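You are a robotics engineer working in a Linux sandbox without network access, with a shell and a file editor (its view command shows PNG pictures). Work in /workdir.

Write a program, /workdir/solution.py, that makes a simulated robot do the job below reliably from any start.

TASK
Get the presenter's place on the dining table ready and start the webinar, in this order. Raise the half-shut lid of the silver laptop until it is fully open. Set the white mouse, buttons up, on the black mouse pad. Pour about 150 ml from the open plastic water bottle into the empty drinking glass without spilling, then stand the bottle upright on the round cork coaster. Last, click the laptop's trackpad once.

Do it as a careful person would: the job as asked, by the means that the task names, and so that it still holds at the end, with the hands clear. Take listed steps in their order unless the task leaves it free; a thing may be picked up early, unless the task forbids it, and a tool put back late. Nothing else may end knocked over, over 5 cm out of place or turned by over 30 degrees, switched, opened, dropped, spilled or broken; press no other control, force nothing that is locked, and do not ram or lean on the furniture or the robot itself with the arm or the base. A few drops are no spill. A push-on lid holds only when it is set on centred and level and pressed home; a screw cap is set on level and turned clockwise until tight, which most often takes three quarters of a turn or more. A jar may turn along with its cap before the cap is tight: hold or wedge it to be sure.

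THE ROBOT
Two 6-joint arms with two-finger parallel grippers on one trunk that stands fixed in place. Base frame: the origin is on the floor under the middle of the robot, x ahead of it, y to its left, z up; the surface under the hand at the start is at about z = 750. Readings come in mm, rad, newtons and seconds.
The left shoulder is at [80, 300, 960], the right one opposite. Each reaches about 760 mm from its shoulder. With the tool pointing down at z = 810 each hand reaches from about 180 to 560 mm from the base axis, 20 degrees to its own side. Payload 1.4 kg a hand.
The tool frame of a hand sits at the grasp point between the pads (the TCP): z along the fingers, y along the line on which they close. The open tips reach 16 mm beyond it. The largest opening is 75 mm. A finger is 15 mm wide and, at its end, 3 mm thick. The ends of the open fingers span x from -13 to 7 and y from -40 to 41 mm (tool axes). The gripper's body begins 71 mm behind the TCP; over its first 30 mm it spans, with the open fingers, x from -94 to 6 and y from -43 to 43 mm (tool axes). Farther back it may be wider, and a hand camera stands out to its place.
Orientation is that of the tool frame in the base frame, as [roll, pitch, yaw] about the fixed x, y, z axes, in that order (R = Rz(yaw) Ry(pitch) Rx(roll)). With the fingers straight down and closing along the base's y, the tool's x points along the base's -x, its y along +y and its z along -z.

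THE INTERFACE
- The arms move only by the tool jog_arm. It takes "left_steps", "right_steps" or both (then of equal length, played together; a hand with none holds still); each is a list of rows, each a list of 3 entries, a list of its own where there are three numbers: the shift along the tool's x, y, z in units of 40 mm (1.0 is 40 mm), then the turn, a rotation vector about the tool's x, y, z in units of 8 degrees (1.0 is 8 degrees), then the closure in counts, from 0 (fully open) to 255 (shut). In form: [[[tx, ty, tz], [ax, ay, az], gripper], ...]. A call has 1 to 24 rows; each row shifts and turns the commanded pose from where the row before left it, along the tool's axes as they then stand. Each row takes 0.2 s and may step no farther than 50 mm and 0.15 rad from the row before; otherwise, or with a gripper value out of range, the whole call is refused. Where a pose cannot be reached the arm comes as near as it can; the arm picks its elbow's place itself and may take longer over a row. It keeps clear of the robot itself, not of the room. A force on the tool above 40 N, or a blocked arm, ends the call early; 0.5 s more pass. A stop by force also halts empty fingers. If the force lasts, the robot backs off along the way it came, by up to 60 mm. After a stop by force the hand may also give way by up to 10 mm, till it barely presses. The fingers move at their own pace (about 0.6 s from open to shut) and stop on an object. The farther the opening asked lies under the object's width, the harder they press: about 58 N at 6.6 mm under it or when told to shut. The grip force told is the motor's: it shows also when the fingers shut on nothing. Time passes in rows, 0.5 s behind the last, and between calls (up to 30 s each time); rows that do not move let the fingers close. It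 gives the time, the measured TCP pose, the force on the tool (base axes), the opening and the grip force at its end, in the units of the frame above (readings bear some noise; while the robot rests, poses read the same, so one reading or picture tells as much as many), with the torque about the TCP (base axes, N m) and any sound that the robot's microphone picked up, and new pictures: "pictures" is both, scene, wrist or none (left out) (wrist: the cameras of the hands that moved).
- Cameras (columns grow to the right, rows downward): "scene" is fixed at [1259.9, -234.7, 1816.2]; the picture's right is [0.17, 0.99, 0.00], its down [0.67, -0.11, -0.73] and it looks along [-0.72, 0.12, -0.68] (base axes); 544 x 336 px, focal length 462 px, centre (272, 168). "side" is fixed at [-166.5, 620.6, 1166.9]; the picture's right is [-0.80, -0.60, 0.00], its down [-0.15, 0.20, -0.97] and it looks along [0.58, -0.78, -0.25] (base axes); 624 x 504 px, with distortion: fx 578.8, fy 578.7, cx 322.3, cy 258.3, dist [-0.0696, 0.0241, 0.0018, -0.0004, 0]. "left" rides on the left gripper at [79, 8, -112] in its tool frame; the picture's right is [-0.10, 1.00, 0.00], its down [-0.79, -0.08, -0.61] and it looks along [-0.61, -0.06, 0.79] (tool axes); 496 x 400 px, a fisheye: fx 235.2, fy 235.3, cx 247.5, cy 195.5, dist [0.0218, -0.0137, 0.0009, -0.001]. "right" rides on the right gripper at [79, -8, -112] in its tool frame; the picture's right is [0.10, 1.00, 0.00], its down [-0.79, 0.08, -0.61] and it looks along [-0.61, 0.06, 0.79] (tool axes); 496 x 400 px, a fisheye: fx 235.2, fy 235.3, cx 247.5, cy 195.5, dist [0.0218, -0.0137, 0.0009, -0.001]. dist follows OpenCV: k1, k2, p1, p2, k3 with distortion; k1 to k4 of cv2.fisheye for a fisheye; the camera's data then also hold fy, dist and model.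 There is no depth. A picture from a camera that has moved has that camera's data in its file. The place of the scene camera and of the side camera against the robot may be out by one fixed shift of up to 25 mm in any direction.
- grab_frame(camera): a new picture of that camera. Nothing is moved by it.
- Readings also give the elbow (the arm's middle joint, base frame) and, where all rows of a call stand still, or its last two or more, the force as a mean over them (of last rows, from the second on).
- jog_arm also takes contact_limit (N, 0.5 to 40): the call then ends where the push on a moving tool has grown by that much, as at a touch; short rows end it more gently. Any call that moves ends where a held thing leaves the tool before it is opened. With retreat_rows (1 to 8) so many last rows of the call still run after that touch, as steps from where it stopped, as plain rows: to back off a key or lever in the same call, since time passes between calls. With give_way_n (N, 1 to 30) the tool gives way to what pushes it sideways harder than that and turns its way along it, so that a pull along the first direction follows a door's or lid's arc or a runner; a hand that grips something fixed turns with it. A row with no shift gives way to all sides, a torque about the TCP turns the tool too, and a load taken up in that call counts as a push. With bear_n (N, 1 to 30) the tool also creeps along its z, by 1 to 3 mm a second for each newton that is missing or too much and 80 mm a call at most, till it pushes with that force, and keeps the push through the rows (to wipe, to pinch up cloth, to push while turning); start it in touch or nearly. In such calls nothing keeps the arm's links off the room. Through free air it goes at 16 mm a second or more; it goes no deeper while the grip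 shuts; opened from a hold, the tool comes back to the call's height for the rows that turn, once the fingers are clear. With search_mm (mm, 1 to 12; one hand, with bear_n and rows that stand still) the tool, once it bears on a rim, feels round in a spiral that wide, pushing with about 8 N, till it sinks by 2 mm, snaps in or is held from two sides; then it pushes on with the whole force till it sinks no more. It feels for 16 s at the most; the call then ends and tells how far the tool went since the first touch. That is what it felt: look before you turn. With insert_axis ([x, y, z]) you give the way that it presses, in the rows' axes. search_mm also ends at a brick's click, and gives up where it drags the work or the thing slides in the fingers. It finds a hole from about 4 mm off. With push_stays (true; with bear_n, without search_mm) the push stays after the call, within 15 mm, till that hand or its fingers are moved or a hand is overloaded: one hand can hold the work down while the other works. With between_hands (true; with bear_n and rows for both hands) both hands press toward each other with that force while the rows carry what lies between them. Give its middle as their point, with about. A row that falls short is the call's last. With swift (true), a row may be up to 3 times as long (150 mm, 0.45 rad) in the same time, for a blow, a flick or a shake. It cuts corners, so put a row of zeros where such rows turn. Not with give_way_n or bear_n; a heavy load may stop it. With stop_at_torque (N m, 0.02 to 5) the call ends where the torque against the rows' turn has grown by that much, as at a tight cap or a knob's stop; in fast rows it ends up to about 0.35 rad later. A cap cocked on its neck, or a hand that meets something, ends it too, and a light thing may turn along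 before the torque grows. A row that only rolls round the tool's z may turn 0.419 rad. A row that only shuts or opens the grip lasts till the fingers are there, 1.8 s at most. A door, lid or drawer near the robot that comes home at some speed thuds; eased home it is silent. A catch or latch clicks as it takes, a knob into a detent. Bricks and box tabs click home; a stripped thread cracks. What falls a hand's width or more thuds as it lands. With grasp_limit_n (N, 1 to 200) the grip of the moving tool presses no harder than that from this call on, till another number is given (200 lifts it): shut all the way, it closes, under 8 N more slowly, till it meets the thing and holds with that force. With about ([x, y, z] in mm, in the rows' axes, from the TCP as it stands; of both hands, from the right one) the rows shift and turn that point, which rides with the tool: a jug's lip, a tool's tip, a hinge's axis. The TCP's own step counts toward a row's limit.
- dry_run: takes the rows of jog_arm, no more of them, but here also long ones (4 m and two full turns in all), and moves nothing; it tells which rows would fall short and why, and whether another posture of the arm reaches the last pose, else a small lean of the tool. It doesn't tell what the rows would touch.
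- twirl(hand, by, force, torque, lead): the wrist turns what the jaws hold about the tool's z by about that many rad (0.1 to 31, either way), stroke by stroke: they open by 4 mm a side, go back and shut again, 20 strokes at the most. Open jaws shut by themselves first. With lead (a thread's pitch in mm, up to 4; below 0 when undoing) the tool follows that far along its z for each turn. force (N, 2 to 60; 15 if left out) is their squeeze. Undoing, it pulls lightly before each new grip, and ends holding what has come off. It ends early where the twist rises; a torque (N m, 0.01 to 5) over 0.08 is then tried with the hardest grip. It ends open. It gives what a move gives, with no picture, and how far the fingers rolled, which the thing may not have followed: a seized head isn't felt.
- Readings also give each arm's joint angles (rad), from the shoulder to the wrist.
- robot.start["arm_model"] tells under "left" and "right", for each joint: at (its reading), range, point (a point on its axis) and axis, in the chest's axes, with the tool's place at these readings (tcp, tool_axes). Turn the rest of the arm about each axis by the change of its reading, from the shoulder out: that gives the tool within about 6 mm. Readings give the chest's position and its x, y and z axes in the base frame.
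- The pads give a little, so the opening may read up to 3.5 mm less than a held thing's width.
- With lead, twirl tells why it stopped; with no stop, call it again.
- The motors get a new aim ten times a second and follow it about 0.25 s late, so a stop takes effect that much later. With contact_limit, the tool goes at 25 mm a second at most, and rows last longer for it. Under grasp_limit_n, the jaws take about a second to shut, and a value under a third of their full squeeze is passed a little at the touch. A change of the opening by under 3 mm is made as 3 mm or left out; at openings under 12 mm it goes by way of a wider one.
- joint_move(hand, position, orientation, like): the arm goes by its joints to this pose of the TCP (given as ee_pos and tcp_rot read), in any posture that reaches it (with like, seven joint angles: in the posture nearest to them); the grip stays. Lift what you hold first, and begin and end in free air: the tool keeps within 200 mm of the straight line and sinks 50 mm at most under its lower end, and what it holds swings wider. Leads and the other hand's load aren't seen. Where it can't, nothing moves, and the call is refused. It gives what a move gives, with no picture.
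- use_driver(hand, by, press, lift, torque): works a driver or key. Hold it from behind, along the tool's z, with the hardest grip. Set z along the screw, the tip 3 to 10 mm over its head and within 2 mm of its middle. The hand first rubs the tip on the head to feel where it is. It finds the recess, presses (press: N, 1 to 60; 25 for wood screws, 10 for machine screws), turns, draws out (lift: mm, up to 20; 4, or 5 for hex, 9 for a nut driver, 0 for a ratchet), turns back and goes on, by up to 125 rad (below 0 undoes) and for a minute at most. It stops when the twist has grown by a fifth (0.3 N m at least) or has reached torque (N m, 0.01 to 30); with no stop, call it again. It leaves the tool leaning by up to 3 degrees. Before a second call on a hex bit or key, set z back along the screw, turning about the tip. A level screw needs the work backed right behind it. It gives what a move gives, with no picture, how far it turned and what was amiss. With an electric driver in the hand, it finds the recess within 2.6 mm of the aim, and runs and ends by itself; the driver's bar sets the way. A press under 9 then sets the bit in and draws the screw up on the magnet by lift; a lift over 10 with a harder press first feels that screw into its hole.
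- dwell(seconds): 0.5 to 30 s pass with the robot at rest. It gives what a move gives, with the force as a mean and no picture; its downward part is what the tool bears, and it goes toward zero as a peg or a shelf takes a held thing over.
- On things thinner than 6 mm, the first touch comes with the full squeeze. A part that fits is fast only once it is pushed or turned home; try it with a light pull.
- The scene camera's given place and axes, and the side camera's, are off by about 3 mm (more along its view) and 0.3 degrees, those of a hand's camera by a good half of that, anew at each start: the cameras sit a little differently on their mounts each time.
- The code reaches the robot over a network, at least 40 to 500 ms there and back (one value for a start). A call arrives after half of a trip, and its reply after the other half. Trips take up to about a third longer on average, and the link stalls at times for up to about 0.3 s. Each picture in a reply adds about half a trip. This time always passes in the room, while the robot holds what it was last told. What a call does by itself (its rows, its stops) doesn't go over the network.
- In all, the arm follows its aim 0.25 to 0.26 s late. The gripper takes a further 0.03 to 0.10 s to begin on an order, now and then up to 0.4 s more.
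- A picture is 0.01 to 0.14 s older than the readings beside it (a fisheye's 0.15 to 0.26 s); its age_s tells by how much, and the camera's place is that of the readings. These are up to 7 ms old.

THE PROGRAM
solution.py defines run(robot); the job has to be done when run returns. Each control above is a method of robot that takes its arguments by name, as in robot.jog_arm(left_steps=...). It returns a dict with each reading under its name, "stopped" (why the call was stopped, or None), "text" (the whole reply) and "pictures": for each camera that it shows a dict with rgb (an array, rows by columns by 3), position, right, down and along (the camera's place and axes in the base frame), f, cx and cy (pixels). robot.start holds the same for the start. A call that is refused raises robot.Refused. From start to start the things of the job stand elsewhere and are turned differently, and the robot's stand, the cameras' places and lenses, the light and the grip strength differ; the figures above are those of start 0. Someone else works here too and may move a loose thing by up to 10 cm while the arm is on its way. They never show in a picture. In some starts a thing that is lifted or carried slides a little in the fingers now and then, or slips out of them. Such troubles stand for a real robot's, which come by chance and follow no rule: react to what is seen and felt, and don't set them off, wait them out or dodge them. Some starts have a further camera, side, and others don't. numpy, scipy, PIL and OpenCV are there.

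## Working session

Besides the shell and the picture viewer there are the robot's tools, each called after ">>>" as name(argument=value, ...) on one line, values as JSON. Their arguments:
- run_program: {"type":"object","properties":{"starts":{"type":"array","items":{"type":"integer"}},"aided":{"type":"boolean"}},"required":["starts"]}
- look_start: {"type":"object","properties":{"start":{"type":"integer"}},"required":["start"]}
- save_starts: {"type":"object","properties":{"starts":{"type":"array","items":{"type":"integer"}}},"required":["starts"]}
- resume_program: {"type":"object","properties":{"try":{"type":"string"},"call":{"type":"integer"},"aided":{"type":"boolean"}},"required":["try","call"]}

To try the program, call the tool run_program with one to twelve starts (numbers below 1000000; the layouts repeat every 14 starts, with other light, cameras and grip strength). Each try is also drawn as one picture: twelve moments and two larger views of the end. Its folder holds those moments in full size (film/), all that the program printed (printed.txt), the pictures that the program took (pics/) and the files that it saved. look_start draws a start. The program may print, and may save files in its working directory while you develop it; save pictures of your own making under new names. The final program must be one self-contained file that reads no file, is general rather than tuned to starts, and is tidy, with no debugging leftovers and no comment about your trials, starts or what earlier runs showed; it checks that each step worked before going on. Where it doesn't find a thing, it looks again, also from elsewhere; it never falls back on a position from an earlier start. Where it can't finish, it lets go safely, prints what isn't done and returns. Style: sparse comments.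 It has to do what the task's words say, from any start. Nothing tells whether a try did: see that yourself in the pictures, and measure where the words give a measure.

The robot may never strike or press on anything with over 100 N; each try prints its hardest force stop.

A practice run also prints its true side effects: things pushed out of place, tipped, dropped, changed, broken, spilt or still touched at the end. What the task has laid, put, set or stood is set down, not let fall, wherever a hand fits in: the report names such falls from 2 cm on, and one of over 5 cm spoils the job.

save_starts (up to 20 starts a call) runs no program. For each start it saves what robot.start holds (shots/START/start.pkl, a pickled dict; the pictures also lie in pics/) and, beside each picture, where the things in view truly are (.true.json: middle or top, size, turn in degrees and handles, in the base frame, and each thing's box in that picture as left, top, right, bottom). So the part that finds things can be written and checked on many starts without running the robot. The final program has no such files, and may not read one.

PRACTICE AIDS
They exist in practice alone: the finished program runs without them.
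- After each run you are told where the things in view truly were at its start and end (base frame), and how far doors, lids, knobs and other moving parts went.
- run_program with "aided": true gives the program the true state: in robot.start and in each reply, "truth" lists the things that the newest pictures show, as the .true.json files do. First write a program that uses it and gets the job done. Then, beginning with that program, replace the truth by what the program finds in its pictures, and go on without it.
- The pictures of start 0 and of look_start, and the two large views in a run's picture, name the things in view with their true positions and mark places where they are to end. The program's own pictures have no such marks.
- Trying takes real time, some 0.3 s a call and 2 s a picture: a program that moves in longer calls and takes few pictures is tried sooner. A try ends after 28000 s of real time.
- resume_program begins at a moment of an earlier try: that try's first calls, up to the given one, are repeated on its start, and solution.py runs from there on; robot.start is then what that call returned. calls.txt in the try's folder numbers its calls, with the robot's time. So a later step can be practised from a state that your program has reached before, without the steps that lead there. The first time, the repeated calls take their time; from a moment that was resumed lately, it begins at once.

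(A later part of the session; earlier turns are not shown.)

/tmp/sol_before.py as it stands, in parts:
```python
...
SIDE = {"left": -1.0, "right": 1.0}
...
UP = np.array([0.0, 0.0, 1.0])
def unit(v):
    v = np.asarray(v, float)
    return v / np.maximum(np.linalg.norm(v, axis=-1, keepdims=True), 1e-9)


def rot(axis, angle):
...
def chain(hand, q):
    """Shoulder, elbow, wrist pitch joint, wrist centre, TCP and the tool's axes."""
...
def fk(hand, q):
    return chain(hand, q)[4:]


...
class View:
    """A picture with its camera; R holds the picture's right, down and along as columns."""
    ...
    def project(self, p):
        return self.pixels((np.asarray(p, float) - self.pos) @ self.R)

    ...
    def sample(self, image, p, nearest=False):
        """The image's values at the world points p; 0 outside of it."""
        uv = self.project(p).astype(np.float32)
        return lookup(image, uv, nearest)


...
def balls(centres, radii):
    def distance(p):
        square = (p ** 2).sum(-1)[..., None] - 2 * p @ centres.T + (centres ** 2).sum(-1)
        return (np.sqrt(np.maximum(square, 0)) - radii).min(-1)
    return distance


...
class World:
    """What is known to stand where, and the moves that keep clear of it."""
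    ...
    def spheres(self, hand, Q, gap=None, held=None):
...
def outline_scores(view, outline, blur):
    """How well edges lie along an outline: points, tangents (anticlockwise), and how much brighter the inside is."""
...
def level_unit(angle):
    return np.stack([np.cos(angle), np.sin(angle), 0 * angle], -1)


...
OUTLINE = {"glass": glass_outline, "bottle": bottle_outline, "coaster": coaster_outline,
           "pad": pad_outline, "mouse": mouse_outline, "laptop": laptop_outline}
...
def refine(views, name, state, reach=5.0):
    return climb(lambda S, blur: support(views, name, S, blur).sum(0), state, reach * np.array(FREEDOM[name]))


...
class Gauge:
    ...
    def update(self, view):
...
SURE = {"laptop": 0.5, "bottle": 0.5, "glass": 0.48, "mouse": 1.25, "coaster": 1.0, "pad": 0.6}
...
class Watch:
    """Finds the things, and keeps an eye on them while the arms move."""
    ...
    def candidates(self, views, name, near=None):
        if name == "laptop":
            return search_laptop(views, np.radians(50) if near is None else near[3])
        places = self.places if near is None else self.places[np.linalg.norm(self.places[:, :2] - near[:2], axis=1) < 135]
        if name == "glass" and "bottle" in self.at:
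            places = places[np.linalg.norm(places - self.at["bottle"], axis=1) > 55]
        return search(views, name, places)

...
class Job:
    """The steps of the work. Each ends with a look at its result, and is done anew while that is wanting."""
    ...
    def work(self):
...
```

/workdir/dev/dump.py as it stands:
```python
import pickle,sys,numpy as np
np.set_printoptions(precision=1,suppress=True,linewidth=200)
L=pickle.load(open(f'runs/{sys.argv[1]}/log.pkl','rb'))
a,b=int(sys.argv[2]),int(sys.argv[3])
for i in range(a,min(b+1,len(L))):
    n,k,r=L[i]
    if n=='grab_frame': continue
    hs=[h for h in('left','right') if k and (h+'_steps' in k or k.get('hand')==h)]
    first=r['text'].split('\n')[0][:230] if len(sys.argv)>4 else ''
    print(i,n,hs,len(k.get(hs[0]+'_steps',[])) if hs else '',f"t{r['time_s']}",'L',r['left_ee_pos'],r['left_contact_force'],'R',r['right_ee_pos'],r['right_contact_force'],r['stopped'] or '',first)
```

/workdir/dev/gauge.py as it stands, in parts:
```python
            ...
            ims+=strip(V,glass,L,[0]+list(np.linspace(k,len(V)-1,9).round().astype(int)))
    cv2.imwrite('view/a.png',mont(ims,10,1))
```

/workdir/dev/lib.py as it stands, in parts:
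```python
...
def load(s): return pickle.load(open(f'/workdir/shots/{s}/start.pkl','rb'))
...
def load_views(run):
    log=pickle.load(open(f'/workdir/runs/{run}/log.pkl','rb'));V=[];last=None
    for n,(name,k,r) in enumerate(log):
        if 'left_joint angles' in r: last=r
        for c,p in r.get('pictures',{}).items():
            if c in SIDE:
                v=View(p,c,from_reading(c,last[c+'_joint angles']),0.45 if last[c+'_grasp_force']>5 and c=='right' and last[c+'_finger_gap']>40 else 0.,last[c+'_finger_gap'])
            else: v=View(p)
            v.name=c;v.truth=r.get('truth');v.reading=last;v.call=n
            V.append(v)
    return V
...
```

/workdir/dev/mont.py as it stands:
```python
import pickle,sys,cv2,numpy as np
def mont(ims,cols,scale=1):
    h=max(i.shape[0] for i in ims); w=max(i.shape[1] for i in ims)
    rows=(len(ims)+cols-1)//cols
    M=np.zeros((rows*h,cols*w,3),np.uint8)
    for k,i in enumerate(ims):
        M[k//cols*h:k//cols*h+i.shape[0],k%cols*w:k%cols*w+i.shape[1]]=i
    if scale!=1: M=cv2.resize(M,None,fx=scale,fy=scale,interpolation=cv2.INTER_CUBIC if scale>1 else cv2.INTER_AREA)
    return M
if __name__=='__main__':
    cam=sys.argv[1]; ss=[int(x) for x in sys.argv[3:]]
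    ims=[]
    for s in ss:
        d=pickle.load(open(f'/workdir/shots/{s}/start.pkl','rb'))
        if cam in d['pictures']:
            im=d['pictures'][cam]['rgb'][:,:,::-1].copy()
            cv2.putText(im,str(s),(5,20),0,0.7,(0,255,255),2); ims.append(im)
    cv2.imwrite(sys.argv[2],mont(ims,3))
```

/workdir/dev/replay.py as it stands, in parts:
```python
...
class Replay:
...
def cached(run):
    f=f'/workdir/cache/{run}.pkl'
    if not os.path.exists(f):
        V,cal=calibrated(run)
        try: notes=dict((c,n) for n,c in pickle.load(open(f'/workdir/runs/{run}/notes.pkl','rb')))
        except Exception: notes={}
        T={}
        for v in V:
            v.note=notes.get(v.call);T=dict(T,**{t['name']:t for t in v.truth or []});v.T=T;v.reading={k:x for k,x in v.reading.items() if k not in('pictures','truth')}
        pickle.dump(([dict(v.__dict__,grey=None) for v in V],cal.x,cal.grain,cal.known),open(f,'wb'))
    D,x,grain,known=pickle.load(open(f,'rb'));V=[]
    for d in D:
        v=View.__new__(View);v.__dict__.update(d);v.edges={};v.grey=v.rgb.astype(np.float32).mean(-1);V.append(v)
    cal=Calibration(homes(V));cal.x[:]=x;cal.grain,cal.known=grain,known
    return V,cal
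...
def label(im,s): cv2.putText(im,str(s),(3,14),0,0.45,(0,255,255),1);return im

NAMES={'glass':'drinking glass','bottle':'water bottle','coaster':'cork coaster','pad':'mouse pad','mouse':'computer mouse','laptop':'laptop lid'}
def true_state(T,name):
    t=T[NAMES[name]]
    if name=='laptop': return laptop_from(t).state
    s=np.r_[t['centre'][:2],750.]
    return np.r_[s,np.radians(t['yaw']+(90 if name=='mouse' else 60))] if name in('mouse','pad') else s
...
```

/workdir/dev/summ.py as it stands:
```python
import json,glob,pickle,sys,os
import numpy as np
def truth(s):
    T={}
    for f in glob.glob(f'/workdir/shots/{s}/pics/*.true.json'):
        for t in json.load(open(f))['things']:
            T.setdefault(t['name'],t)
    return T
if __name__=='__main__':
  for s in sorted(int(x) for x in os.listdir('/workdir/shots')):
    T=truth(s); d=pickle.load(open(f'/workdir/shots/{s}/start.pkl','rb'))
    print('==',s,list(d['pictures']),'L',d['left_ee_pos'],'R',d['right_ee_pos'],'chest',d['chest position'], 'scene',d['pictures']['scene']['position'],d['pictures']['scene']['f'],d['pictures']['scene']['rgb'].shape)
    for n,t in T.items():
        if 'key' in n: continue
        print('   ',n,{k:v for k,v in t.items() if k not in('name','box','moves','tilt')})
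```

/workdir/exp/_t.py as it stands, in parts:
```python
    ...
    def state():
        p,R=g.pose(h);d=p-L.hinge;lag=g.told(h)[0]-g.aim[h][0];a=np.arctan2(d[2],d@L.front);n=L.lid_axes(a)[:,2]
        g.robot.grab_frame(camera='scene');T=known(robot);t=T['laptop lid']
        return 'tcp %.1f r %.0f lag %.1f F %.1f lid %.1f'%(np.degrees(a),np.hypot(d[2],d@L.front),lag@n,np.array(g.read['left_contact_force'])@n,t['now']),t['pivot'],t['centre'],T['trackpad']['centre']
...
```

```bash
cd /workdir; export OMP_NUM_THREADS=1 OPENBLAS_NUM_THREADS=1; cat > dev/checks.py <<'E'
exec(open('/workdir/dev/lib.py').read())
class FakeRig:
    def joints(s,h): return s.c['joints'][h]
    def gap(s,h): return s.c['gap'][h]
    def look(s,name): return s.views[name]
def scenes(run):
    out,places=pickle.load(open(f'/workdir/cache/checks_{run}.pkl','rb'))
    for c in out:
        rig=FakeRig();rig.c=c;V=[]
        for d in c['views']:
            v=View.__new__(View);v.__dict__.update(d);v.edges={};v.grey=v.rgb.astype(np.float32).mean(-1);V.append(v)
        rig.views={v.hand or f'f{k}':v for k,v in enumerate(V)};rig.slack=dict.fromkeys(rig.views)
        w=World(rig);w.at.update({k:v.copy() for k,v in c['at'].items()});w.held=c['held'];watch=Watch(w);watch.places=places
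        yield c,V,watch
E
cat > dev/b1.py <<'E'
exec(open('/workdir/dev/checks.py').read())
def plain(world,views,name,state):
    things=world.things()
    solid=[things[k] for k in ('lid','bottle','plate','pole') if k in things and k!={'laptop':'lid'}.get(name,name)]
    tot=[];vis=[]
    for view in views:
        outline=OUTLINE[name](view.pos,state[None]);P=outline[0][0]
        to=view.pos-P;d=np.linalg.norm(to,axis=1)[:,None]
        line=P[:,None]+unit(to)[:,None]*np.minimum(np.arange(8,600,14),d-10)[...,None]
        room=[f(line)-4 for f in solid]
        for hand in SIDE:
            c,r=world.spheres(hand,world.rig.joints(hand)[None]);c=c[0]
            if hand==view.hand:
                k=len(r)-len(world.held[hand]);c,r=c[k:],r[k:]
            if len(r): room.append(balls(c,r)(line))
        v=np.min(room,(0,2))>0
        tot.append((outline_scores(view,outline,0.7)[0]*v).mean());vis.append((v*view.sample(view.free,P,True)).mean())
    return np.array(tot),np.array(vis)
res=[]
for run in sys.argv[2:]:
    for c,V,watch in scenes(run):
        for name in ('glass','bottle','mouse','coaster'):
            if name not in c['at']: continue
            t=true_state(c['T'],name)
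            if np.linalg.norm(c['at'][name][:2]-t[:2])<12: t=c['at'][name]
            if 'glass' in watch.at and np.linalg.norm(watch.at['glass'][:2]-true_state(c['T'],'glass')[:2])>12: watch.at['glass']=true_state(c['T'],'glass')
            s,sc=refine(V,name,t,3);a,v=plain(watch.world,V,name,s)
            F=[(f,fs,*plain(watch.world,V,name,f)) for f,fs in watch.candidates(V,name,t)]
            res.append(dict(run=run,call=c['call'],name=name,need=name in c['needed'],n=len(V),sc=sc,a=a,v=v,t=t,s=s,F=F))
pickle.dump(res,open(sys.argv[1],'wb'))
E
time (python3 dev/b1.py /tmp/b1a.pkl 020_start43 020_start44 020_start46 020_start48 > /tmp/o1 2>&1 & python3 dev/b1.py /tmp/b1b.pkl 020_start49 020_start51 020_start54 020_start55 > /tmp/o2 2>&1; wait); cat /tmp/o1 /tmp/o2
cat > dev/b1r.py <<'E'
exec(open('/workdir/dev/lib.py').read())
np.set_printoptions(precision=2)
R=pickle.load(open('/tmp/b1a.pkl','rb'))+pickle.load(open('/tmp/b1b.pkl','rb'))
for name in ('glass','bottle','mouse','coaster'):
    X=[r for r in R if r['name']==name];k=lambda r:SURE[name]*np.sqrt(r['n'])
    fal=lambda r:[f for f in r['F'] if np.linalg.norm(f[0][:2]-r['t'][:2])>20]
    q=[0,2,5,10,25,50]
    print(name,len(X),'true raw',np.percentile([r['sc']/k(r) for r in X],q),'aware',np.percentile([r['a'].sum()/k(r) for r in X],q),'needed aware',np.percentile([r['a'].sum()/k(r) for r in X if r['need']],q[:4]))
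    q=[50,90,95,98,100]
    print('   false raw',np.percentile([max([f[1] for f in fal(r)]+[0])/k(r) for r in X],q),'aware',np.percentile([max([f[2].sum() for f in fal(r)]+[0])/k(r) for r in X],q))
    for r in sorted(X,key=lambda r:r['a'].sum()/k(r)-max([f[2].sum() for f in fal(r)]+[0])/k(r))[:8]:
        f=max(fal(r),key=lambda f:f[2].sum())
        print('     ',r['run'][-2:],r['call'],r['need'],'true',r['a']/k(r),'vis',r['v'],'false',f[2]/k(r),f[3],(f[0]-r['t'])[:2].round())
E
python3 dev/b1r.py
```

```text
Traceback (most recent call last):
  File "/workdir/dev/b1.py", line 24, in <module>
    t=true_state(c['T'],name)
      ^^^^^^^^^^
NameError: name 'true_state' is not defined
Traceback (most recent call last):
  File "/workdir/dev/b1.py", line 24, in <module>
    t=true_state(c['T'],name)
      ^^^^^^^^^^
NameError: name 'true_state' is not defined
real	0m0.775s
user	0m0.927s
sys	0m0.324s
Traceback (most recent call last):
  File "/workdir/dev/b1r.py", line 3, in <module>
    R=pickle.load(open('/tmp/b1a.pkl','rb'))+pickle.load(open('/tmp/b1b.pkl','rb'))
                  ~~~~^^^^^^^^^^^^^^^^^^^^^
FileNotFoundError: [Errno 2] No such file or directory: '/tmp/b1a.pkl'
```

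```bash
cd /workdir; export OMP_NUM_THREADS=1 OPENBLAS_NUM_THREADS=1; sed -i 's#dev/lib.py#dev/replay.py#' dev/checks.py; time (python3 dev/b1.py /tmp/b1a.pkl 020_start43 020_start44 020_start46 020_start48 > /tmp/o1 2>&1 & python3 dev/b1.py /tmp/b1b.pkl 020_start49 020_start51 020_start54 020_start55 > /tmp/o2 2>&1; wait); cat /tmp/o1 /tmp/o2; python3 dev/b1r.py
```

```text
glass 229 true raw [0.28 0.62 0.66 0.77 0.96 1.19] aware [0.2  0.59 0.69 0.8  0.96 1.19] needed aware [0.2  0.28 0.56 0.71]
   false raw [0.56 0.78 0.85 0.98 1.08] aware [0.52 0.71 0.77 0.84 1.03]
      43 158 True true [ 0.    0.16  0.04 -0.  ] vis [0.13 0.46 0.39 0.17] false [0.23 0.03 0.16 0.27] [0.63 0.28 0.65 0.7 ] [43. 43.]
      43 151 True true [0.29 0.09 0.15 0.17] vis [0.67 0.31 0.35 0.54] false [0.54 0.12 0.2  0.18] [0.61 0.33 0.3  0.39] [ 45. 134.]
      43 169 True true [-0.    0.15  0.17  0.  ] vis [0.13 0.43 0.65 0.17] false [0.31 0.05 0.06 0.22] [0.67 0.35 0.63 0.63] [42. 37.]
      43 146 False true [0.29 0.08 0.16 0.16] vis [0.67 0.31 0.35 0.54] false [0.45 0.07 0.18 0.23] [0.52 0.3  0.28 0.41] [ 52. 135.]
      55 139 False true [0.14 0.   0.45 0.02] vis [0.48 0.   1.   0.44] false [0.33 0.   0.11 0.33] [0.94 0.   0.56 0.89] [-83.  23.]
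      44 165 False true [ 0.33  0.24  0.19 -0.01] vis [1.   0.65 0.56 0.11] false [0.39 0.35 0.08 0.02] [0.63 0.65 0.39 0.09] [128.  71.]
      44 170 True true [ 0.33  0.24  0.18 -0.01] vis [1.   0.65 0.56 0.11] false [0.38 0.34 0.07 0.02] [0.65 0.65 0.39 0.09] [128.  71.]
      54 164 False true [ 0.23  0.02  0.28 -0.02] vis [0.69 0.11 0.5  0.11] false [ 0.24  0.01 -0.02  0.25] [0.35 0.31 0.61 0.3 ] [142. -15.]
bottle 166 true raw [0.64 0.76 0.83 0.92 1.09 1.38] aware [0.54 0.63 0.71 0.85 1.07 1.37] needed aware [0.62 0.73 0.78 0.82]
   false raw [0.4  0.58 0.67 0.7  0.89] aware [0.37 0.58 0.67 0.68 0.89]
      51 77 False true [0.18 0.2  0.18 0.  ] vis [0.54 0.43 0.44 0.18] false [0.09 0.04 0.11 0.11] [1.   1.   1.   0.84] [ -59. -127.]
      48 237 True true [0.25 0.15 0.   0.22] vis [0.79 0.46 0.   0.98] false [0.11 0.17 0.   0.1 ] [0.84 0.61 0.   1.  ] [-39. -67.]
      51 82 False true [ 0.18  0.2   0.25 -0.  ] vis [0.54 0.43 0.74 0.18] false [0.09 0.05 0.09 0.09] [1.   1.   0.66 0.87] [ -57. -126.]
      46 295 True true [0.32 0.05 0.   0.42] vis [1.   0.43 0.   0.98] false [0.21 0.11 0.   0.17] [1.   0.69 0.   1.  ] [-14.  95.]
      51 113 False true [ 0.18  0.2   0.28 -0.  ] vis [0.54 0.43 1.   0.18] false [0.01 0.07 0.23 0.03] [0.7  0.52 1.   0.26] [ 46. -49.]
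      46 290 False true [0.3  0.21 0.   0.42] vis [1.   0.66 0.   1.  ] false [0.21 0.2  0.   0.17] [1.   0.93 0.   1.  ] [-14.  96.]
      51 91 False true [ 0.17  0.2   0.17 -0.  ] vis [0.52 0.43 0.49 0.18] false [-0.03  0.09 -0.02  0.15] [0.72 0.92 0.34 0.9 ] [-96.  23.]
      46 362 False true [0.31 0.44 0.   0.36] vis [1. 1. 0. 1.] false [0.2  0.26 0.   0.24] [1. 1. 0. 1.] [-13. 137.]
mouse 221 true raw [0.86 1.09 1.37 1.63 1.73 2.26] aware [0.85 1.09 1.27 1.54 1.71 2.21] needed aware [1.16 1.21 1.25 1.52]
   false raw [0.9  1.1  1.16 1.22 1.27] aware [0.84 1.07 1.13 1.19 1.27]
      55 58 False true [0.06 0.74 0.   0.06] vis [1. 1. 0. 1.] false [0.32 0.3  0.02 0.2 ] [1.  1.  0.5 1. ] [100.  10.]
      55 262 False true [0.21 0.4  0.   0.34] vis [0.32 0.54 0.   0.46] false [0.24 0.33 0.   0.26] [0.39 1.   0.   0.46] [  8. -19.]
      55 271 False true [0.2  0.4  0.   0.31] vis [0.29 0.54 0.   0.43] false [0.21 0.22 0.   0.23] [0.36 1.   0.   0.46] [ 12. -23.]
      46 58 False true [0.38 0.75 0.   0.  ] vis [1. 1. 0. 0.] false [0.46 0.36 0.   0.  ] [1. 1. 0. 0.] [ -2. -25.]
      43 56 False true [0.36 0.67 0.   0.04] vis [1.   1.   0.   0.96] false [0.28 0.28 0.   0.14] [1. 1. 0. 1.] [ 8. 35.]
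      55 65 False true [0.   0.71 0.14 0.  ] vis [0.   1.   0.21 0.  ] false [0.   0.3  0.03 0.  ] [0.  1.  0.5 0. ] [100.   9.]
      54 175 False true [ 0.85 -0.02  0.    0.6 ] vis [1.   0.54 0.   0.75] false [0.15 0.55 0.   0.16] [0.79 1.   0.   0.5 ] [ -9. -19.]
      49 63 False true [0.   0.81 0.05 0.41] vis [0.   1.   0.07 1.  ] false [0.13 0.3  0.   0.25] [0.5 1.  0.  1. ] [-22. -27.]
coaster 229 true raw [1.15 1.2  1.43 1.76 2.26 2.75] aware [0.94 1.04 1.39 1.6  2.12 2.71] needed aware [1.01 1.08 1.18 1.34]
   false raw [0.   0.54 0.57 0.62 0.69] aware [0.   0.46 0.53 0.55 0.69]
      48 131 False true [0.78 0.   0.   0.17] vis [0.79 0.   0.   0.25] false [0.28 0.   0.   0.13] [0.86 0.   0.   1.  ] [-125.  -74.]
      46 304 False true [0.54 0.   0.   0.4 ] vis [0.5  0.   0.   0.39] false [ 0.21 -0.    0.    0.18] [0.89 0.14 0.   0.93] [-18. 111.]
      46 295 False true [0.54 0.   0.   0.41] vis [0.5  0.   0.   0.39] false [0.21 0.   0.   0.16] [0.89 0.   0.   0.96] [-20. 112.]
      48 219 True true [0.34 0.   0.   0.67] vis [0.36 0.   0.   0.68] false [0.24 0.   0.   0.07] [0.89 0.   0.   0.5 ] [-129.  -33.]
      48 125 False true [0.63 0.   0.   0.44] vis [0.64 0.   0.   0.43] false [0.22 0.   0.   0.12] [1.   0.   0.   0.57] [-134.  -51.]
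      46 268 False true [ 0.45  0.55  0.09 -0.01] vis [0.71 0.71 0.43 0.11] false [0.01 0.25 0.02 0.05] [1.   0.5  0.71 0.96] [107.  54.]
      48 142 False true [0.63 0.   0.   0.51] vis [0.61 0.   0.   0.5 ] false [0.23 0.   0.   0.1 ] [1.   0.   0.   0.54] [-126.  -43.]
      46 290 False true [0.54 0.   0.   0.41] vis [0.5  0.   0.   0.39] false [0.06 0.   0.   0.02] [0.82 0.   0.   0.36] [ 26. -42.]
real	2m23.827s
user	4m13.851s
sys	0m2.017s
```

```bash
cd /workdir; export OMP_NUM_THREADS=1 OPENBLAS_NUM_THREADS=1; python3 - <<'E'
s=open('dev/b1.py').read()
a=s.index("res=[]")
s=s[:a]+'''res=[];rng=np.random.default_rng(0)
for run in sys.argv[2:]:
    for c,V,watch in scenes(run):
        for name in ('glass','bottle','mouse','coaster','pad','laptop'):
            if name not in c['at']: continue
            t=true_state(c['T'],name)
            if np.linalg.norm(c['at'][name][:2]-t[:2])<12: t=c['at'][name].copy()
            if name=='laptop': t[3]=true_state(c['T'],name)[3]
            if 'glass' in watch.at and np.linalg.norm(watch.at['glass'][:2]-true_state(c['T'],'glass')[:2])>12: watch.at['glass']=true_state(c['T'],'glass')
            s,sc=refine(V,name,t,3);a,v=plain(watch.world,V,name,s)
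            F=[]
            for k in range(3):
                e=t.copy();e[:2]+=rng.uniform(30,100)*level_unit(np.array(rng.uniform(0,7)))[:2]
                if name in('glass','bottle') and min([np.linalg.norm(e[:2]-true_state(c['T'],o)[:2]) for o in('glass','bottle') if o!=name])<70: continue
                f,fs=refine(V,name,e,3);F.append((f,fs,*plain(watch.world,V,name,f)))
            res.append(dict(run=run,call=c['call'],name=name,need=name in c['needed'],n=len(V),sc=sc,a=a,v=v,t=t,s=s,F=F))
pickle.dump(res,open(sys.argv[1],'wb'))
'''
open('dev/b2.py','w').write(s)
E
time (python3 dev/b2.py /tmp/b2a.pkl 020_start43 020_start44 020_start46 020_start48 > /tmp/o1 2>&1 & python3 dev/b2.py /tmp/b2b.pkl 020_start49 020_start51 020_start54 020_start55 > /tmp/o2 2>&1; wait); cat /tmp/o1 /tmp/o2
cat > dev/b2r.py <<'E'
exec(open('/workdir/dev/lib.py').read())
np.set_printoptions(precision=2)
R=pickle.load(open('/tmp/b2a.pkl','rb'))+pickle.load(open('/tmp/b2b.pkl','rb'))
for name in SURE:
    X=[r for r in R if r['name']==name]
    print(name,SURE[name],'visible',np.percentile([r['v'].sum() for r in X],[0,2,10,50,90]))
    print('   true ratio',np.percentile([r['a'].sum()/r['v'].sum() for r in X],[0,1,2,5,10,25,50]))
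    print('   empty ratio',np.percentile([f[2].sum()/(f[3].sum()+1e-3) for r in X for f in r['F']],[25,50,75,90,95,99,100]))
    for r in sorted(X,key=lambda r:r['a'].sum()/r['v'].sum())[:4]: print('     ',r['run'][-2:],r['call'],r['need'],r['a'],r['v'],(r['s']-r['t'])[:2])
E
python3 dev/b2r.py
```

```text
laptop 0.5 visible [2.03 2.24 2.4  3.13 3.55]
   true ratio [0.45 0.49 0.53 0.55 0.58 0.64 0.68]
   empty ratio [0.11 0.18 0.26 0.34 0.37 0.43 0.54]
      54 42 True [0.33 0.35 0.25 0.57] [0.81 0.8  0.74 1.  ] [1.56 2.3 ]
      49 42 True [0.53 0.5  0.26 0.4 ] [0.86 1.   0.76 0.91] [1.45 1.01]
      44 346 True [0.44 0.37 0.15 0.45] [0.86 0.95 0.48 0.64] [-0.58 -0.79]
      49 51 True [0.41 0.5  0.46 0.4 ] [0.77 1.   0.7  0.91] [-0.69  0.41]
bottle 0.5 visible [1.59 2.01 2.36 3.09 3.84]
   true ratio [0.26 0.27 0.27 0.3  0.32 0.37 0.43]
   empty ratio [0.03 0.05 0.08 0.1  0.12 0.15 0.28]
      51 57 False [0.22 0.2  0.29 0.11] [1.   0.43 0.75 1.  ] [-0.39  0.13]
      46 268 True [0.34 0.34 0.12 0.06] [1.   1.   0.9  0.36] [-2.97  0.19]
      51 276 False [0.32 0.33 0.21 0.17] [1.   1.   1.   0.85] [-0.16  0.83]
      51 288 False [0.31 0.32 0.   0.01] [1.   1.   0.   0.36] [-0.53  0.7 ]
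glass 0.48 visible [1.15 1.54 2.14 2.98 3.64]
   true ratio [0.17 0.24 0.26 0.28 0.3  0.34 0.4 ]
   empty ratio [0.04 0.07 0.1  0.13 0.15 0.2  0.25]
      43 158 True [ 0.    0.16  0.04 -0.  ] [0.13 0.46 0.39 0.17] [ 6.59 -4.95]
      43 169 True [-0.    0.14  0.16  0.  ] [0.13 0.43 0.65 0.17] [ 6.35 -4.3 ]
      51 102 False [0.12 0.33 0.13 0.03] [0.89 1.   0.54 0.19] [-2.59 -1.2 ]
      51 91 False [0.17 0.31 0.14 0.04] [0.87 1.   0.56 0.31] [0.8  2.43]
mouse 1.25 visible [1.21 1.46 2.   3.   3.75]
   true ratio [0.72 1.21 1.38 1.46 1.6  1.82 1.95]
   empty ratio [0.07 0.17 0.38 0.56 0.64 0.82 1.01]
      55 58 False [0.14 1.86 0.   0.15] [1. 1. 0. 1.] [ 0.61 -1.3 ]
      43 56 False [0.9  1.67 0.   0.09] [1.   1.   0.   0.96] [ 0.59 -0.34]
      51 57 False [0.76 1.74 0.   0.94] [0.93 1.   0.   1.  ] [-0.59 -1.44]
      51 91 True [0.67 1.44 1.58 0.87] [0.36 1.   1.   1.  ] [0.53 0.33]
coaster 1.0 visible [0.89 1.06 1.93 2.93 3.82]
   true ratio [1.01 1.23 1.31 1.41 1.54 1.71 1.86]
   empty ratio [0.01 0.07 0.17 0.28 0.34 0.58 0.84]
      55 155 False [0.99 0.   0.2  1.2 ] [0.71 0.   0.86 0.79] [ 0.6  -3.39]
      46 268 False [ 0.91  1.09  0.19 -0.01] [0.71 0.71 0.43 0.11] [ 0.45 -0.01]
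      51 48 False [ 1.3  1.9  0.  -0. ] [0.61 1.   0.   1.  ] [-1.03  0.52]
      51 42 False [1.19 1.94 0.   0.09] [0.57 1.   0.   1.  ] [-0.56  0.65]
pad 0.6 visible [1.36 1.46 1.72 2.59 3.31]
   true ratio [0.38 0.39 0.39 0.41 0.43 0.49 0.53]
   empty ratio [0.08 0.13 0.19 0.25 0.29 0.39 0.5 ]
      44 177 False [0.3  0.06 0.   0.38] [0.74 0.21 0.   1.  ] [-0.93 -0.52]
      44 188 False [0.24 0.   0.   0.43] [0.72 0.   0.   1.  ] [ 2.6  -1.33]
      44 142 False [0.26 0.   0.   0.41] [0.72 0.   0.   1.  ] [ 2.08 -0.98]
      44 147 False [0.27 0.   0.   0.4 ] [0.72 0.   0.   1.  ] [ 1.67 -0.95]
real	2m46.576s
user	4m57.085s
sys	0m1.970s
```

```bash
cd /workdir; awk '$1>=90 && $1<=260' runs/020_start44/trace.txt | grep -v update | cut -c1-200; python3 dev/dump.py 020_start44 96 112; python3 - <<'E'
import pickle
L=pickle.load(open('/workdir/runs/020_start44/log.pkl','rb'))
last=None
for i,(n,k,r) in enumerate(L):
    for t in r.get('truth') or []:
        if t['name']=='drinking glass' and (t['centre'],t.get('tilt'))!=last:
            last=(t['centre'],t.get('tilt')); print(i,n,t)
E
```

```text
95 check ('mouse',) lap -2,-0 107.3/106.7; bot -2,-1; gla -1,-1; mou -1,-2; coa -1,0; pad 3,-2 [1s]
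103 reach ('left', 'mouse') err [-1.5 -0.2 -0.8] [4s]
105 take ('left', 'mouse') gap 56.1 weigh 0.19 z 780 [765.0, 793.0] [0s]
107 carry err [ 1.5 -2.8  2.5] [6s]
111 check ('pad',) lap -3,-1 107.3/58.0; bot -2,-1; gla -1,-1; coa -1,0; pad 1,-2 [2s]
120 set_down [267.1 232.4 754.    0.3] [0s]
124 check ('mouse',) lap -3,-1 107.3/51.7; bot -2,-1; gla -1,-1; coa -1,0; pad 1,-2; mou -2,-2 [2s]
124 move_mouse END t=161.1 [16s]
131 check ('glass', 'bottle') lap -3,-1 107.3/51.7; bot -2,-0; gla 0,-1; coa -1,0; pad 1,-2; mou -2,-2 [2s]
131 plan_bottle ['left', [0.31, 105.0, 14.0], -0.45, 0] [1s]
137 check () lap -3,-1 107.3/51.7; bot -2,-0; gla 0,-1; coa -1,0; pad 1,-2; mou -2,-2 [2s]
142 check () lap -3,-1 107.3/51.7; bot -2,-0; gla 0,-1; coa -1,0; pad 1,-2; mou -2,-2 [2s]
147 check ('bottle',) lap -3,-1 107.3/51.7; bot -2,-0; gla 0,-1; coa -1,0; pad 1,-2; mou -2,-2 [2s]
154 check ('bottle',) lap -3,-1 107.3/51.7; bot -2,-0; gla 0,-1; coa -1,0; pad 1,-2; mou -2,-2 [2s]
157 reach ('left', 'bottle') err [ 0.6 -0.4 -0.6] [10s]
159 take ('left', 'bottle') gap 61.5 weigh 0.39 z 865 [766.0, 981.0] [0s]
160 sight_grip 18.3 [105.3  13.3] tilt 1.4 load 0.39 true 1 err [-1.2  0.5 -4. ] [0s]
160 plan_pour [240.  45.] cost 6.8 eye [ -43.1 -197.3  163.7] [1s]
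165 check !! Again the glass has moved () lap -3,-1 107.3/51.7; gla 128,70; coa -1,0; pad 1,-2; mou -2,-2
165 carry !! Again the glass has moved 
165 pour !! Again the glass has moved 
170 check ('glass',) lap -3,-1 107.3/51.7; gla 128,71; coa -1,0; pad 1,-2; mou -2,-2 [2s]
171 sight_grip 19.3 [104.8  13.6] tilt 0.2 load 0.39 true 1 err [-1.3 -0.3 -1.9] [0s]
171 plan_pour [ 15. -60.] cost 8.1 eye [ -59.2 -236.1  153.8] [1s]
172 carry err [ 6.8  0.8 -2.3] [0s]
177 check !! Again the glass is out of sight ('glass',) lap -3,-1 107.3/51.7; gla 128,71; coa -1,0; pad 1,-2; mou -2,-2
177 pour !! Again the glass is out of sight 
184 seek ('glass',) lap -3,-1 107.3/51.7; gla -2,-3; coa -1,0; pad 1,-2; mou -2,-2 [1s]
188 check ('glass',) lap -3,-1 107.3/51.7; gla -3,-5; coa -1,0; pad 1,-2; mou -2,-2 [2s]
189 sight_grip 18.9 [104.9  13.5] tilt 0.3 load 0.39 true 1 err [-3.2 -2.3 -0.7] [0s]
189 plan_pour [240.  45.] cost 6.9 eye [ -82.2 -190.6  174.9] [1s]
190 carry err [ 1.6 -1.1 -1.3] [0s]
195 check () lap -3,-1 107.3/51.7; gla -3,-5; coa -1,0; pad 1,-2; mou -2,-2 [2s]
200 check !! Again the glass has moved ('glass',) lap -3,-1 107.3/51.7; gla -1,-1; coa -1,0; pad 1,-2; mou -2,-2
200 pour !! Again the glass has moved 
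206 check ('glass',) lap -3,-1 107.3/51.7; gla -2,-1; coa -1,0; pad 1,-2; mou -2,-2 [2s]
207 sight_grip 18.9 [104.8  13.2] tilt 0.2 load 0.39 true 1 err [-1.6 -1.5 -0.7] [0s]
207 plan_pour [240.  45.] cost 6.8 eye [ -80.5 -176.5  147.7] [1s]
208 carry err [-0.3  0.9  5.2] [0s]
213 check () lap -3,-1 107.3/51.7; gla -2,-1; coa -1,0; pad 1,-2; mou -2,-2 [2s]
218 check () lap -3,-1 107.3/51.7; gla -2,-1; coa -1,0; pad 1,-2; mou -2,-2 [2s]
223 check ('glass',) lap -3,-1 107.3/51.7; gla -1,-2; coa -1,0; pad 1,-2; mou -2,-2 [2s]
228 check ('glass',) lap -3,-1 107.3/51.7; gla -2,-1; coa -1,0; pad 1,-2; mou -2,-2 [2s]
228 sight_grip 19.4 [105.1  14.3] tilt 43.3 load 0.39 true 44 err [-3.5 -2.8 -1.3] [0s]
96 jog_arm ['left'] 2 t121.1 L [235.1, 15.0, 818.9] [-2.0, 1.8, 0.4] R [259.3, -320.2, 1057.8] [-0.3, 0.3, 0.5]  
97 jog_arm ['left'] 2 t122.1 L [235.1, 13.1, 819.1] [0.2, 1.8, -0.9] R [259.2, -320.2, 1057.8] [0.9, -0.6, 0.1]  
98 jog_arm ['left'] 2 t123.1 L [235.5, 12.8, 819.2] [0.5, 0.2, -0.3] R [259.2, -320.2, 1057.8] [0.9, 0.1, 0.1]  
99 jog_arm ['left'] 2 t124.0 L [235.0, 12.0, 819.6] [1.7, -2.3, -1.1] R [259.2, -320.2, 1057.8] [0.1, 0.5, -0.7]  
100 jog_arm ['left'] 7 t126.0 L [235.6, 8.1, 780.7] [1.9, 0.4, 1.6] R [259.2, -320.2, 1057.7] [-1.1, 0.4, 0.5]  
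101 jog_arm ['left'] 2 t127.0 L [232.0, 9.1, 773.6] [0.0, 0.5, 1.2] R [259.2, -320.2, 1057.7] [0.4, -0.6, 0.3]  
102 jog_arm ['left'] 2 t128.0 L [231.8, 9.0, 773.2] [1.0, -0.3, 2.1] R [259.2, -320.2, 1057.7] [0.3, 0.5, -0.2]  
103 jog_arm ['left'] 2 t129.0 L [230.4, 10.2, 771.5] [0.9, 1.1, 1.8] R [259.2, -320.2, 1057.7] [0.3, -0.2, 0.1]  
104 jog_arm ['left'] 3 t131.2 L [229.9, 10.9, 770.4] [-1.6, 2.6, 0.9] R [259.2, -320.2, 1057.7] [0.7, 0.0, 0.8]  
105 jog_arm ['left'] 6 t132.9 L [228.3, 13.3, 786.1] [-0.1, 0.1, -2.5] R [259.2, -320.2, 1057.7] [0.9, 0.7, 0.5]  
106 jog_arm ['left'] 16 t142.8 L [248.6, 120.2, 852.3] [-3.5, -2.7, 3.3] R [259.1, -320.2, 1057.7] [1.0, 0.4, 0.1]  
107 jog_arm ['left'] 17 t146.8 L [258.2, 228.0, 798.2] [-1.7, -0.8, 1.8] R [259.1, -320.2, 1057.6] [0.2, 0.8, 0.7]  
112 jog_arm ['left'] 2 t150.4 L [260.4, 231.3, 794.8] [-1.1, -1.1, 2.0] R [259.3, -320.1, 1057.9] [0.1, 0.4, 1.0]  
0 start {'name': 'drinking glass', 'centre': [242.0, -152.0, 805.0], 'size': [72.0, 70.0, 110.0], 'yaw': -115.0, 'tilt': 0, 'foot_top_z': [750.0, 860.0]}
196 jog_arm {'name': 'drinking glass', 'centre': [292.0, -215.0, 805.0], 'size': [72.0, 70.0, 110.0], 'yaw': -106.0, 'tilt': 0, 'foot_top_z': [750.0, 860.0]}
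```

```bash
cd /workdir; export OMP_NUM_THREADS=1 OPENBLAS_NUM_THREADS=1; cat > /tmp/c44.py <<'E'
exec(open('/workdir/dev/replay.py').read())
np.set_printoptions(precision=0)
robot=Replay('020_start44');job=Job(robot)
lr=job.world.level_route
def spy(hand,start,goal):
    path=lr(hand,start,goal);w=job.world
    c,r=w.spheres(hand,path)
    print(w.at)
    for k in range(0,len(path),2):
        out=[]
        for n,f in w.things().items():
            d=f(c[k])-r
            if n=='base '+hand: d[:4]=99
            if d.min()<30 and n!='table': out.append(f'{n}:{d.min():.0f}#{d.argmin()}')
        print(k,fk(hand,path[k])[0],(path[k]*100),c[k][2],c[k][6],out)
    pickle.dump((path,w.at),open('/tmp/p44.pkl','wb'))
    raise SystemExit
job.world.level_route=spy
job.work()
E
python3 /tmp/c44.py; python3 - <<'E'
import pickle,numpy as np,cv2
L=pickle.load(open('/workdir/runs/020_start44/log.pkl','rb'))
for i in (105,106,107): print(i,L[i][2]['left_joint angles'],L[i][2]['left_elbow'],[(t['now']) for t in L[i][2].get('truth') or [] if t['name']=='laptop lid'])
rows=[]
for idx in ((92,95),(108,111)):
    ims=[]
    for i in idx:
        (n,p),=L[i][2]['pictures'].items()
        im=p['rgb'][...,::-1];im=cv2.resize(im,(int(im.shape[1]*500/im.shape[0]),500),interpolation=cv2.INTER_CUBIC);im=im.copy();cv2.putText(im,f'{i} {n}',(5,15),0,.5,(0,255,255));ims.append(im)
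    rows.append(np.hstack(ims))
cv2.imwrite('view/a.png',np.vstack(rows))
E
```

```text
{'laptop': array([507.,  94.,   6.,   2.]), 'bottle': array([ 449., -100.,  750.]), 'glass': array([ 241., -153.,  750.]), 'coaster': array([ 347., -339.,  750.]), 'pad': array([277., 250., 750.,   1.])}
0 [226.   2. 780.] [ -86.   56.  200.   61.  -16. -150.] [ 165.  179. 1184.] [ 285.   40. 1011.] []
2 [225.   3. 783.] [ -86.   53.  203.   58.  -16. -151.] [ 161.  183. 1187.] [ 281.   44. 1014.] []
4 [222.   4. 793.] [ -86.   48.  207.   59.  -16. -158.] [ 153.  192. 1194.] [ 274.   50. 1024.] ['plate:26#45']
6 [218.   6. 805.] [ -87.   42.  210.   60.  -16. -167.] [ 142.  203. 1201.] [ 266.   57. 1036.] ['plate:22#45']
8 [215.   9. 816.] [ -87.   36.  214.   62.  -15. -175.] [ 133.  213. 1207.] [ 258.   64. 1047.] ['plate:20#45']
10 [213.  13. 824.] [ -87.   31.  217.   62.  -15. -183.] [ 124.  224. 1212.] [ 251.   72. 1055.] ['plate:18#45']
12 [211.  24. 831.] [ -86.   24.  222.   62.  -15. -188.] [ 115.  237. 1216.] [ 245.   86. 1062.] ['plate:18#45']
14 [210.  36. 837.] [ -84.   18.  228.   63.  -15. -193.] [ 105.  250. 1220.] [ 239.  100. 1068.] ['plate:17#45', 'lid:24#7']
16 [209.  48. 842.] [ -82.   12.  233.   64.  -15. -197.] [  95.  263. 1222.] [ 234.  115. 1073.] ['plate:17#45', 'lid:19#7']
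18 [209.  62. 843.] [ -78.    7.  237.   64.  -15. -196.] [  88.  273. 1223.] [ 232.  130. 1074.] ['plate:18#45', 'lid:14#7']
20 [210.  77. 843.] [ -74.    3.  241.   64.  -15. -195.] [  81.  281. 1224.] [ 231.  145. 1075.] ['plate:19#45', 'lid:12#7']
22 [213.  91. 844.] [ -68.   -0.  245.   65.  -15. -192.] [  75.  288. 1224.] [ 233.  159. 1075.] ['plate:22#11', 'lid:12#7']
24 [219. 102. 844.] [ -63.   -1.  246.   65.  -15. -190.] [  73.  290. 1224.] [ 237.  170. 1075.] ['plate:28#13', 'lid:13#7']
26 [226. 112. 842.] [ -57.   -1.  246.   65.  -15. -183.] [  76.  290. 1224.] [ 245.  180. 1073.] ['lid:12#7']
28 [230. 123. 839.] [ -52.    1.  245.   65.  -16. -172.] [  81.  288. 1224.] [ 254.  188. 1071.] ['lid:15#7']
30 [232. 131. 836.] [ -48.    4.  244.   65.  -16. -160.] [  87.  286. 1224.] [ 262.  194. 1067.] ['lid:19#7']
32 [234. 140. 832.] [ -45.    7.  243.   66.  -16. -149.] [  94.  284. 1223.] [ 270.  200. 1063.] ['lid:23#7']
34 [236. 149. 828.] [ -41.   10.  242.   66.  -15. -137.] [ 102.  282. 1223.] [ 278.  205. 1060.] ['lid:27#7']
36 [238. 158. 825.] [ -38.   12.  240.   66.  -15. -126.] [ 109.  280. 1222.] [ 285.  210. 1056.] ['lid:29#22']
38 [240. 166. 821.] [ -35.   15.  239.   66.  -14. -115.] [ 117.  279. 1221.] [ 293.  215. 1052.] ['lid:29#22']
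40 [242. 175. 817.] [ -32.   18.  238.   66.  -14. -105.] [ 124.  278. 1220.] [ 299.  220. 1048.] ['lid:29#22']
42 [244. 184. 813.] [-30.  21. 236.  66. -13. -94.] [ 132.  278. 1218.] [ 306.  224. 1044.] []
44 [246. 193. 809.] [-28.  24. 235.  66. -12. -84.] [ 139.  278. 1217.] [ 312.  229. 1040.] []
46 [248. 202. 805.] [-26.  26. 234.  65. -11. -74.] [ 146.  278. 1215.] [ 318.  233. 1035.] []
48 [250. 211. 800.] [-24.  29. 233.  65. -10. -65.] [ 153.  278. 1213.] [ 323.  237. 1031.] []
50 [253. 220. 795.] [-22.  32. 231.  64.  -8. -55.] [ 161.  278. 1211.] [ 328.  241. 1025.] []
52 [255. 228. 790.] [-20.  35. 231.  63.  -7. -47.] [ 167.  278. 1208.] [ 332.  244. 1021.] ['wrist rest:24#51']
105 [0.812, 0.567, 0.0, 1.979, 0.688, 1.375, 1.484] [171.0, 183.0, 1183.0] [106.7]
106 [0.471, 0.031, 0.0, 2.382, 0.689, 1.381, 1.669] [85.1, 287.0, 1224.1] [93.3]
107 [0.173, 0.377, 0.0, 2.239, 0.719, 1.466, 0.464] [176.1, 280.1, 1204.8] [58.0]
```

View /workdir/view/a.png

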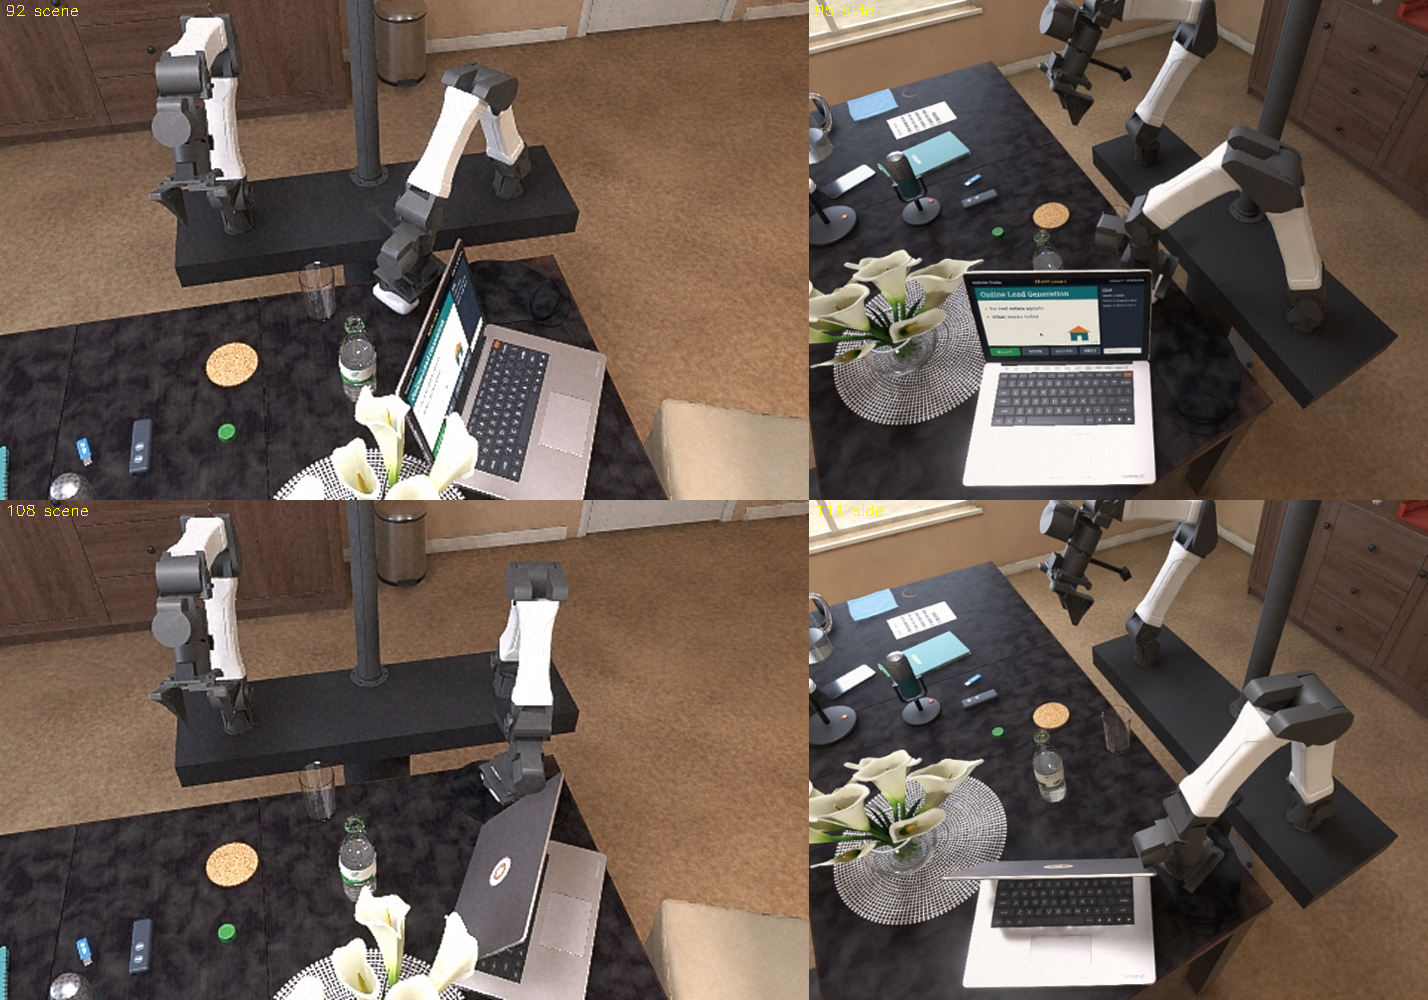

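```bash
cd /workdir; export OMP_NUM_THREADS=1 OPENBLAS_NUM_THREADS=1; cat > dev/armov.py <<'E'
exec(open('/workdir/dev/checks.py').read())
cand=[]
for run in ('020_start43','020_start44','020_start46','020_start48','020_start49','020_start51','020_start54','020_start55'):
    for c,V,watch in scenes(run):
        for v in V:
            for h in SIDE:
                if v.hand==h: continue
                q=c['joints'][h];s,e,p,w,t,R=chain(h,q);lev=rot(2,q[0])[:,1]
                d=w-v.pos;dist=np.linalg.norm(d);uv=v.project(np.array([w,p,t]))
                if not ((uv>40).all() and (uv[:,0]<v.w-40).all() and (uv[:,1]<v.h-40).all()) or not v.sample(v.free,np.array([w,p]),True).all(): continue
                C,r=watch.world.spheres(h,q[None])
                cand.append((abs(unit(d)@lev),v.f[0]/dist,run,c['call'],h,v,C[0],r,q))
def crop(k):
    a,px,run,call,h,v,C,r,q=k
    s,e,p,w,t,R=chain(h,q);ctr=(p+w)/2
    d=unit(ctr-v.pos);rt=unit(np.cross(d,UP));u=np.cross(rt,d);N=420;mm=0.8
    A,B=np.meshgrid((np.arange(N)-N/2)*mm,-(np.arange(N)-N/2)*mm)
    im=cv2.remap(bgr(v,1,0.6),v.project(ctr+A[...,None]*rt+B[...,None]*u).astype(np.float32),None,cv2.INTER_CUBIC)
    D=np.linalg.norm(ctr-v.pos)
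    for i,(c,rr) in enumerate(zip(C,r)):
        z=(c-v.pos)@d;x=(c-v.pos)@rt*D/z/mm+N/2;y=-(c-v.pos)@u*D/z/mm+N/2
        if i<8 or rr>16: cv2.circle(im,(int(x),int(y)),int(rr*D/z/mm),(0,255,0) if i!=7 else (0,0,255),1,cv2.LINE_AA)
    return label(im,f'{run[-2:]} {call} {h} side{a:.2f} px{px:.2f}')
def pick(key,n):
    out=[]
    for k in sorted(cand,key=key):
        if all(k[2]!=o[2] or np.abs(k[8]-o[8]).max()>0.3 for o in out): out.append(k)
        if len(out)==n: return out
K=pick(lambda k:-k[1]*k[0]**4,8)+pick(lambda k:-k[1]*(1-k[0])**3,4)
cv2.imwrite('view/a.png',mont([crop(k) for k in K],4))
E
python3 dev/armov.py
```

```text
(no output)
```

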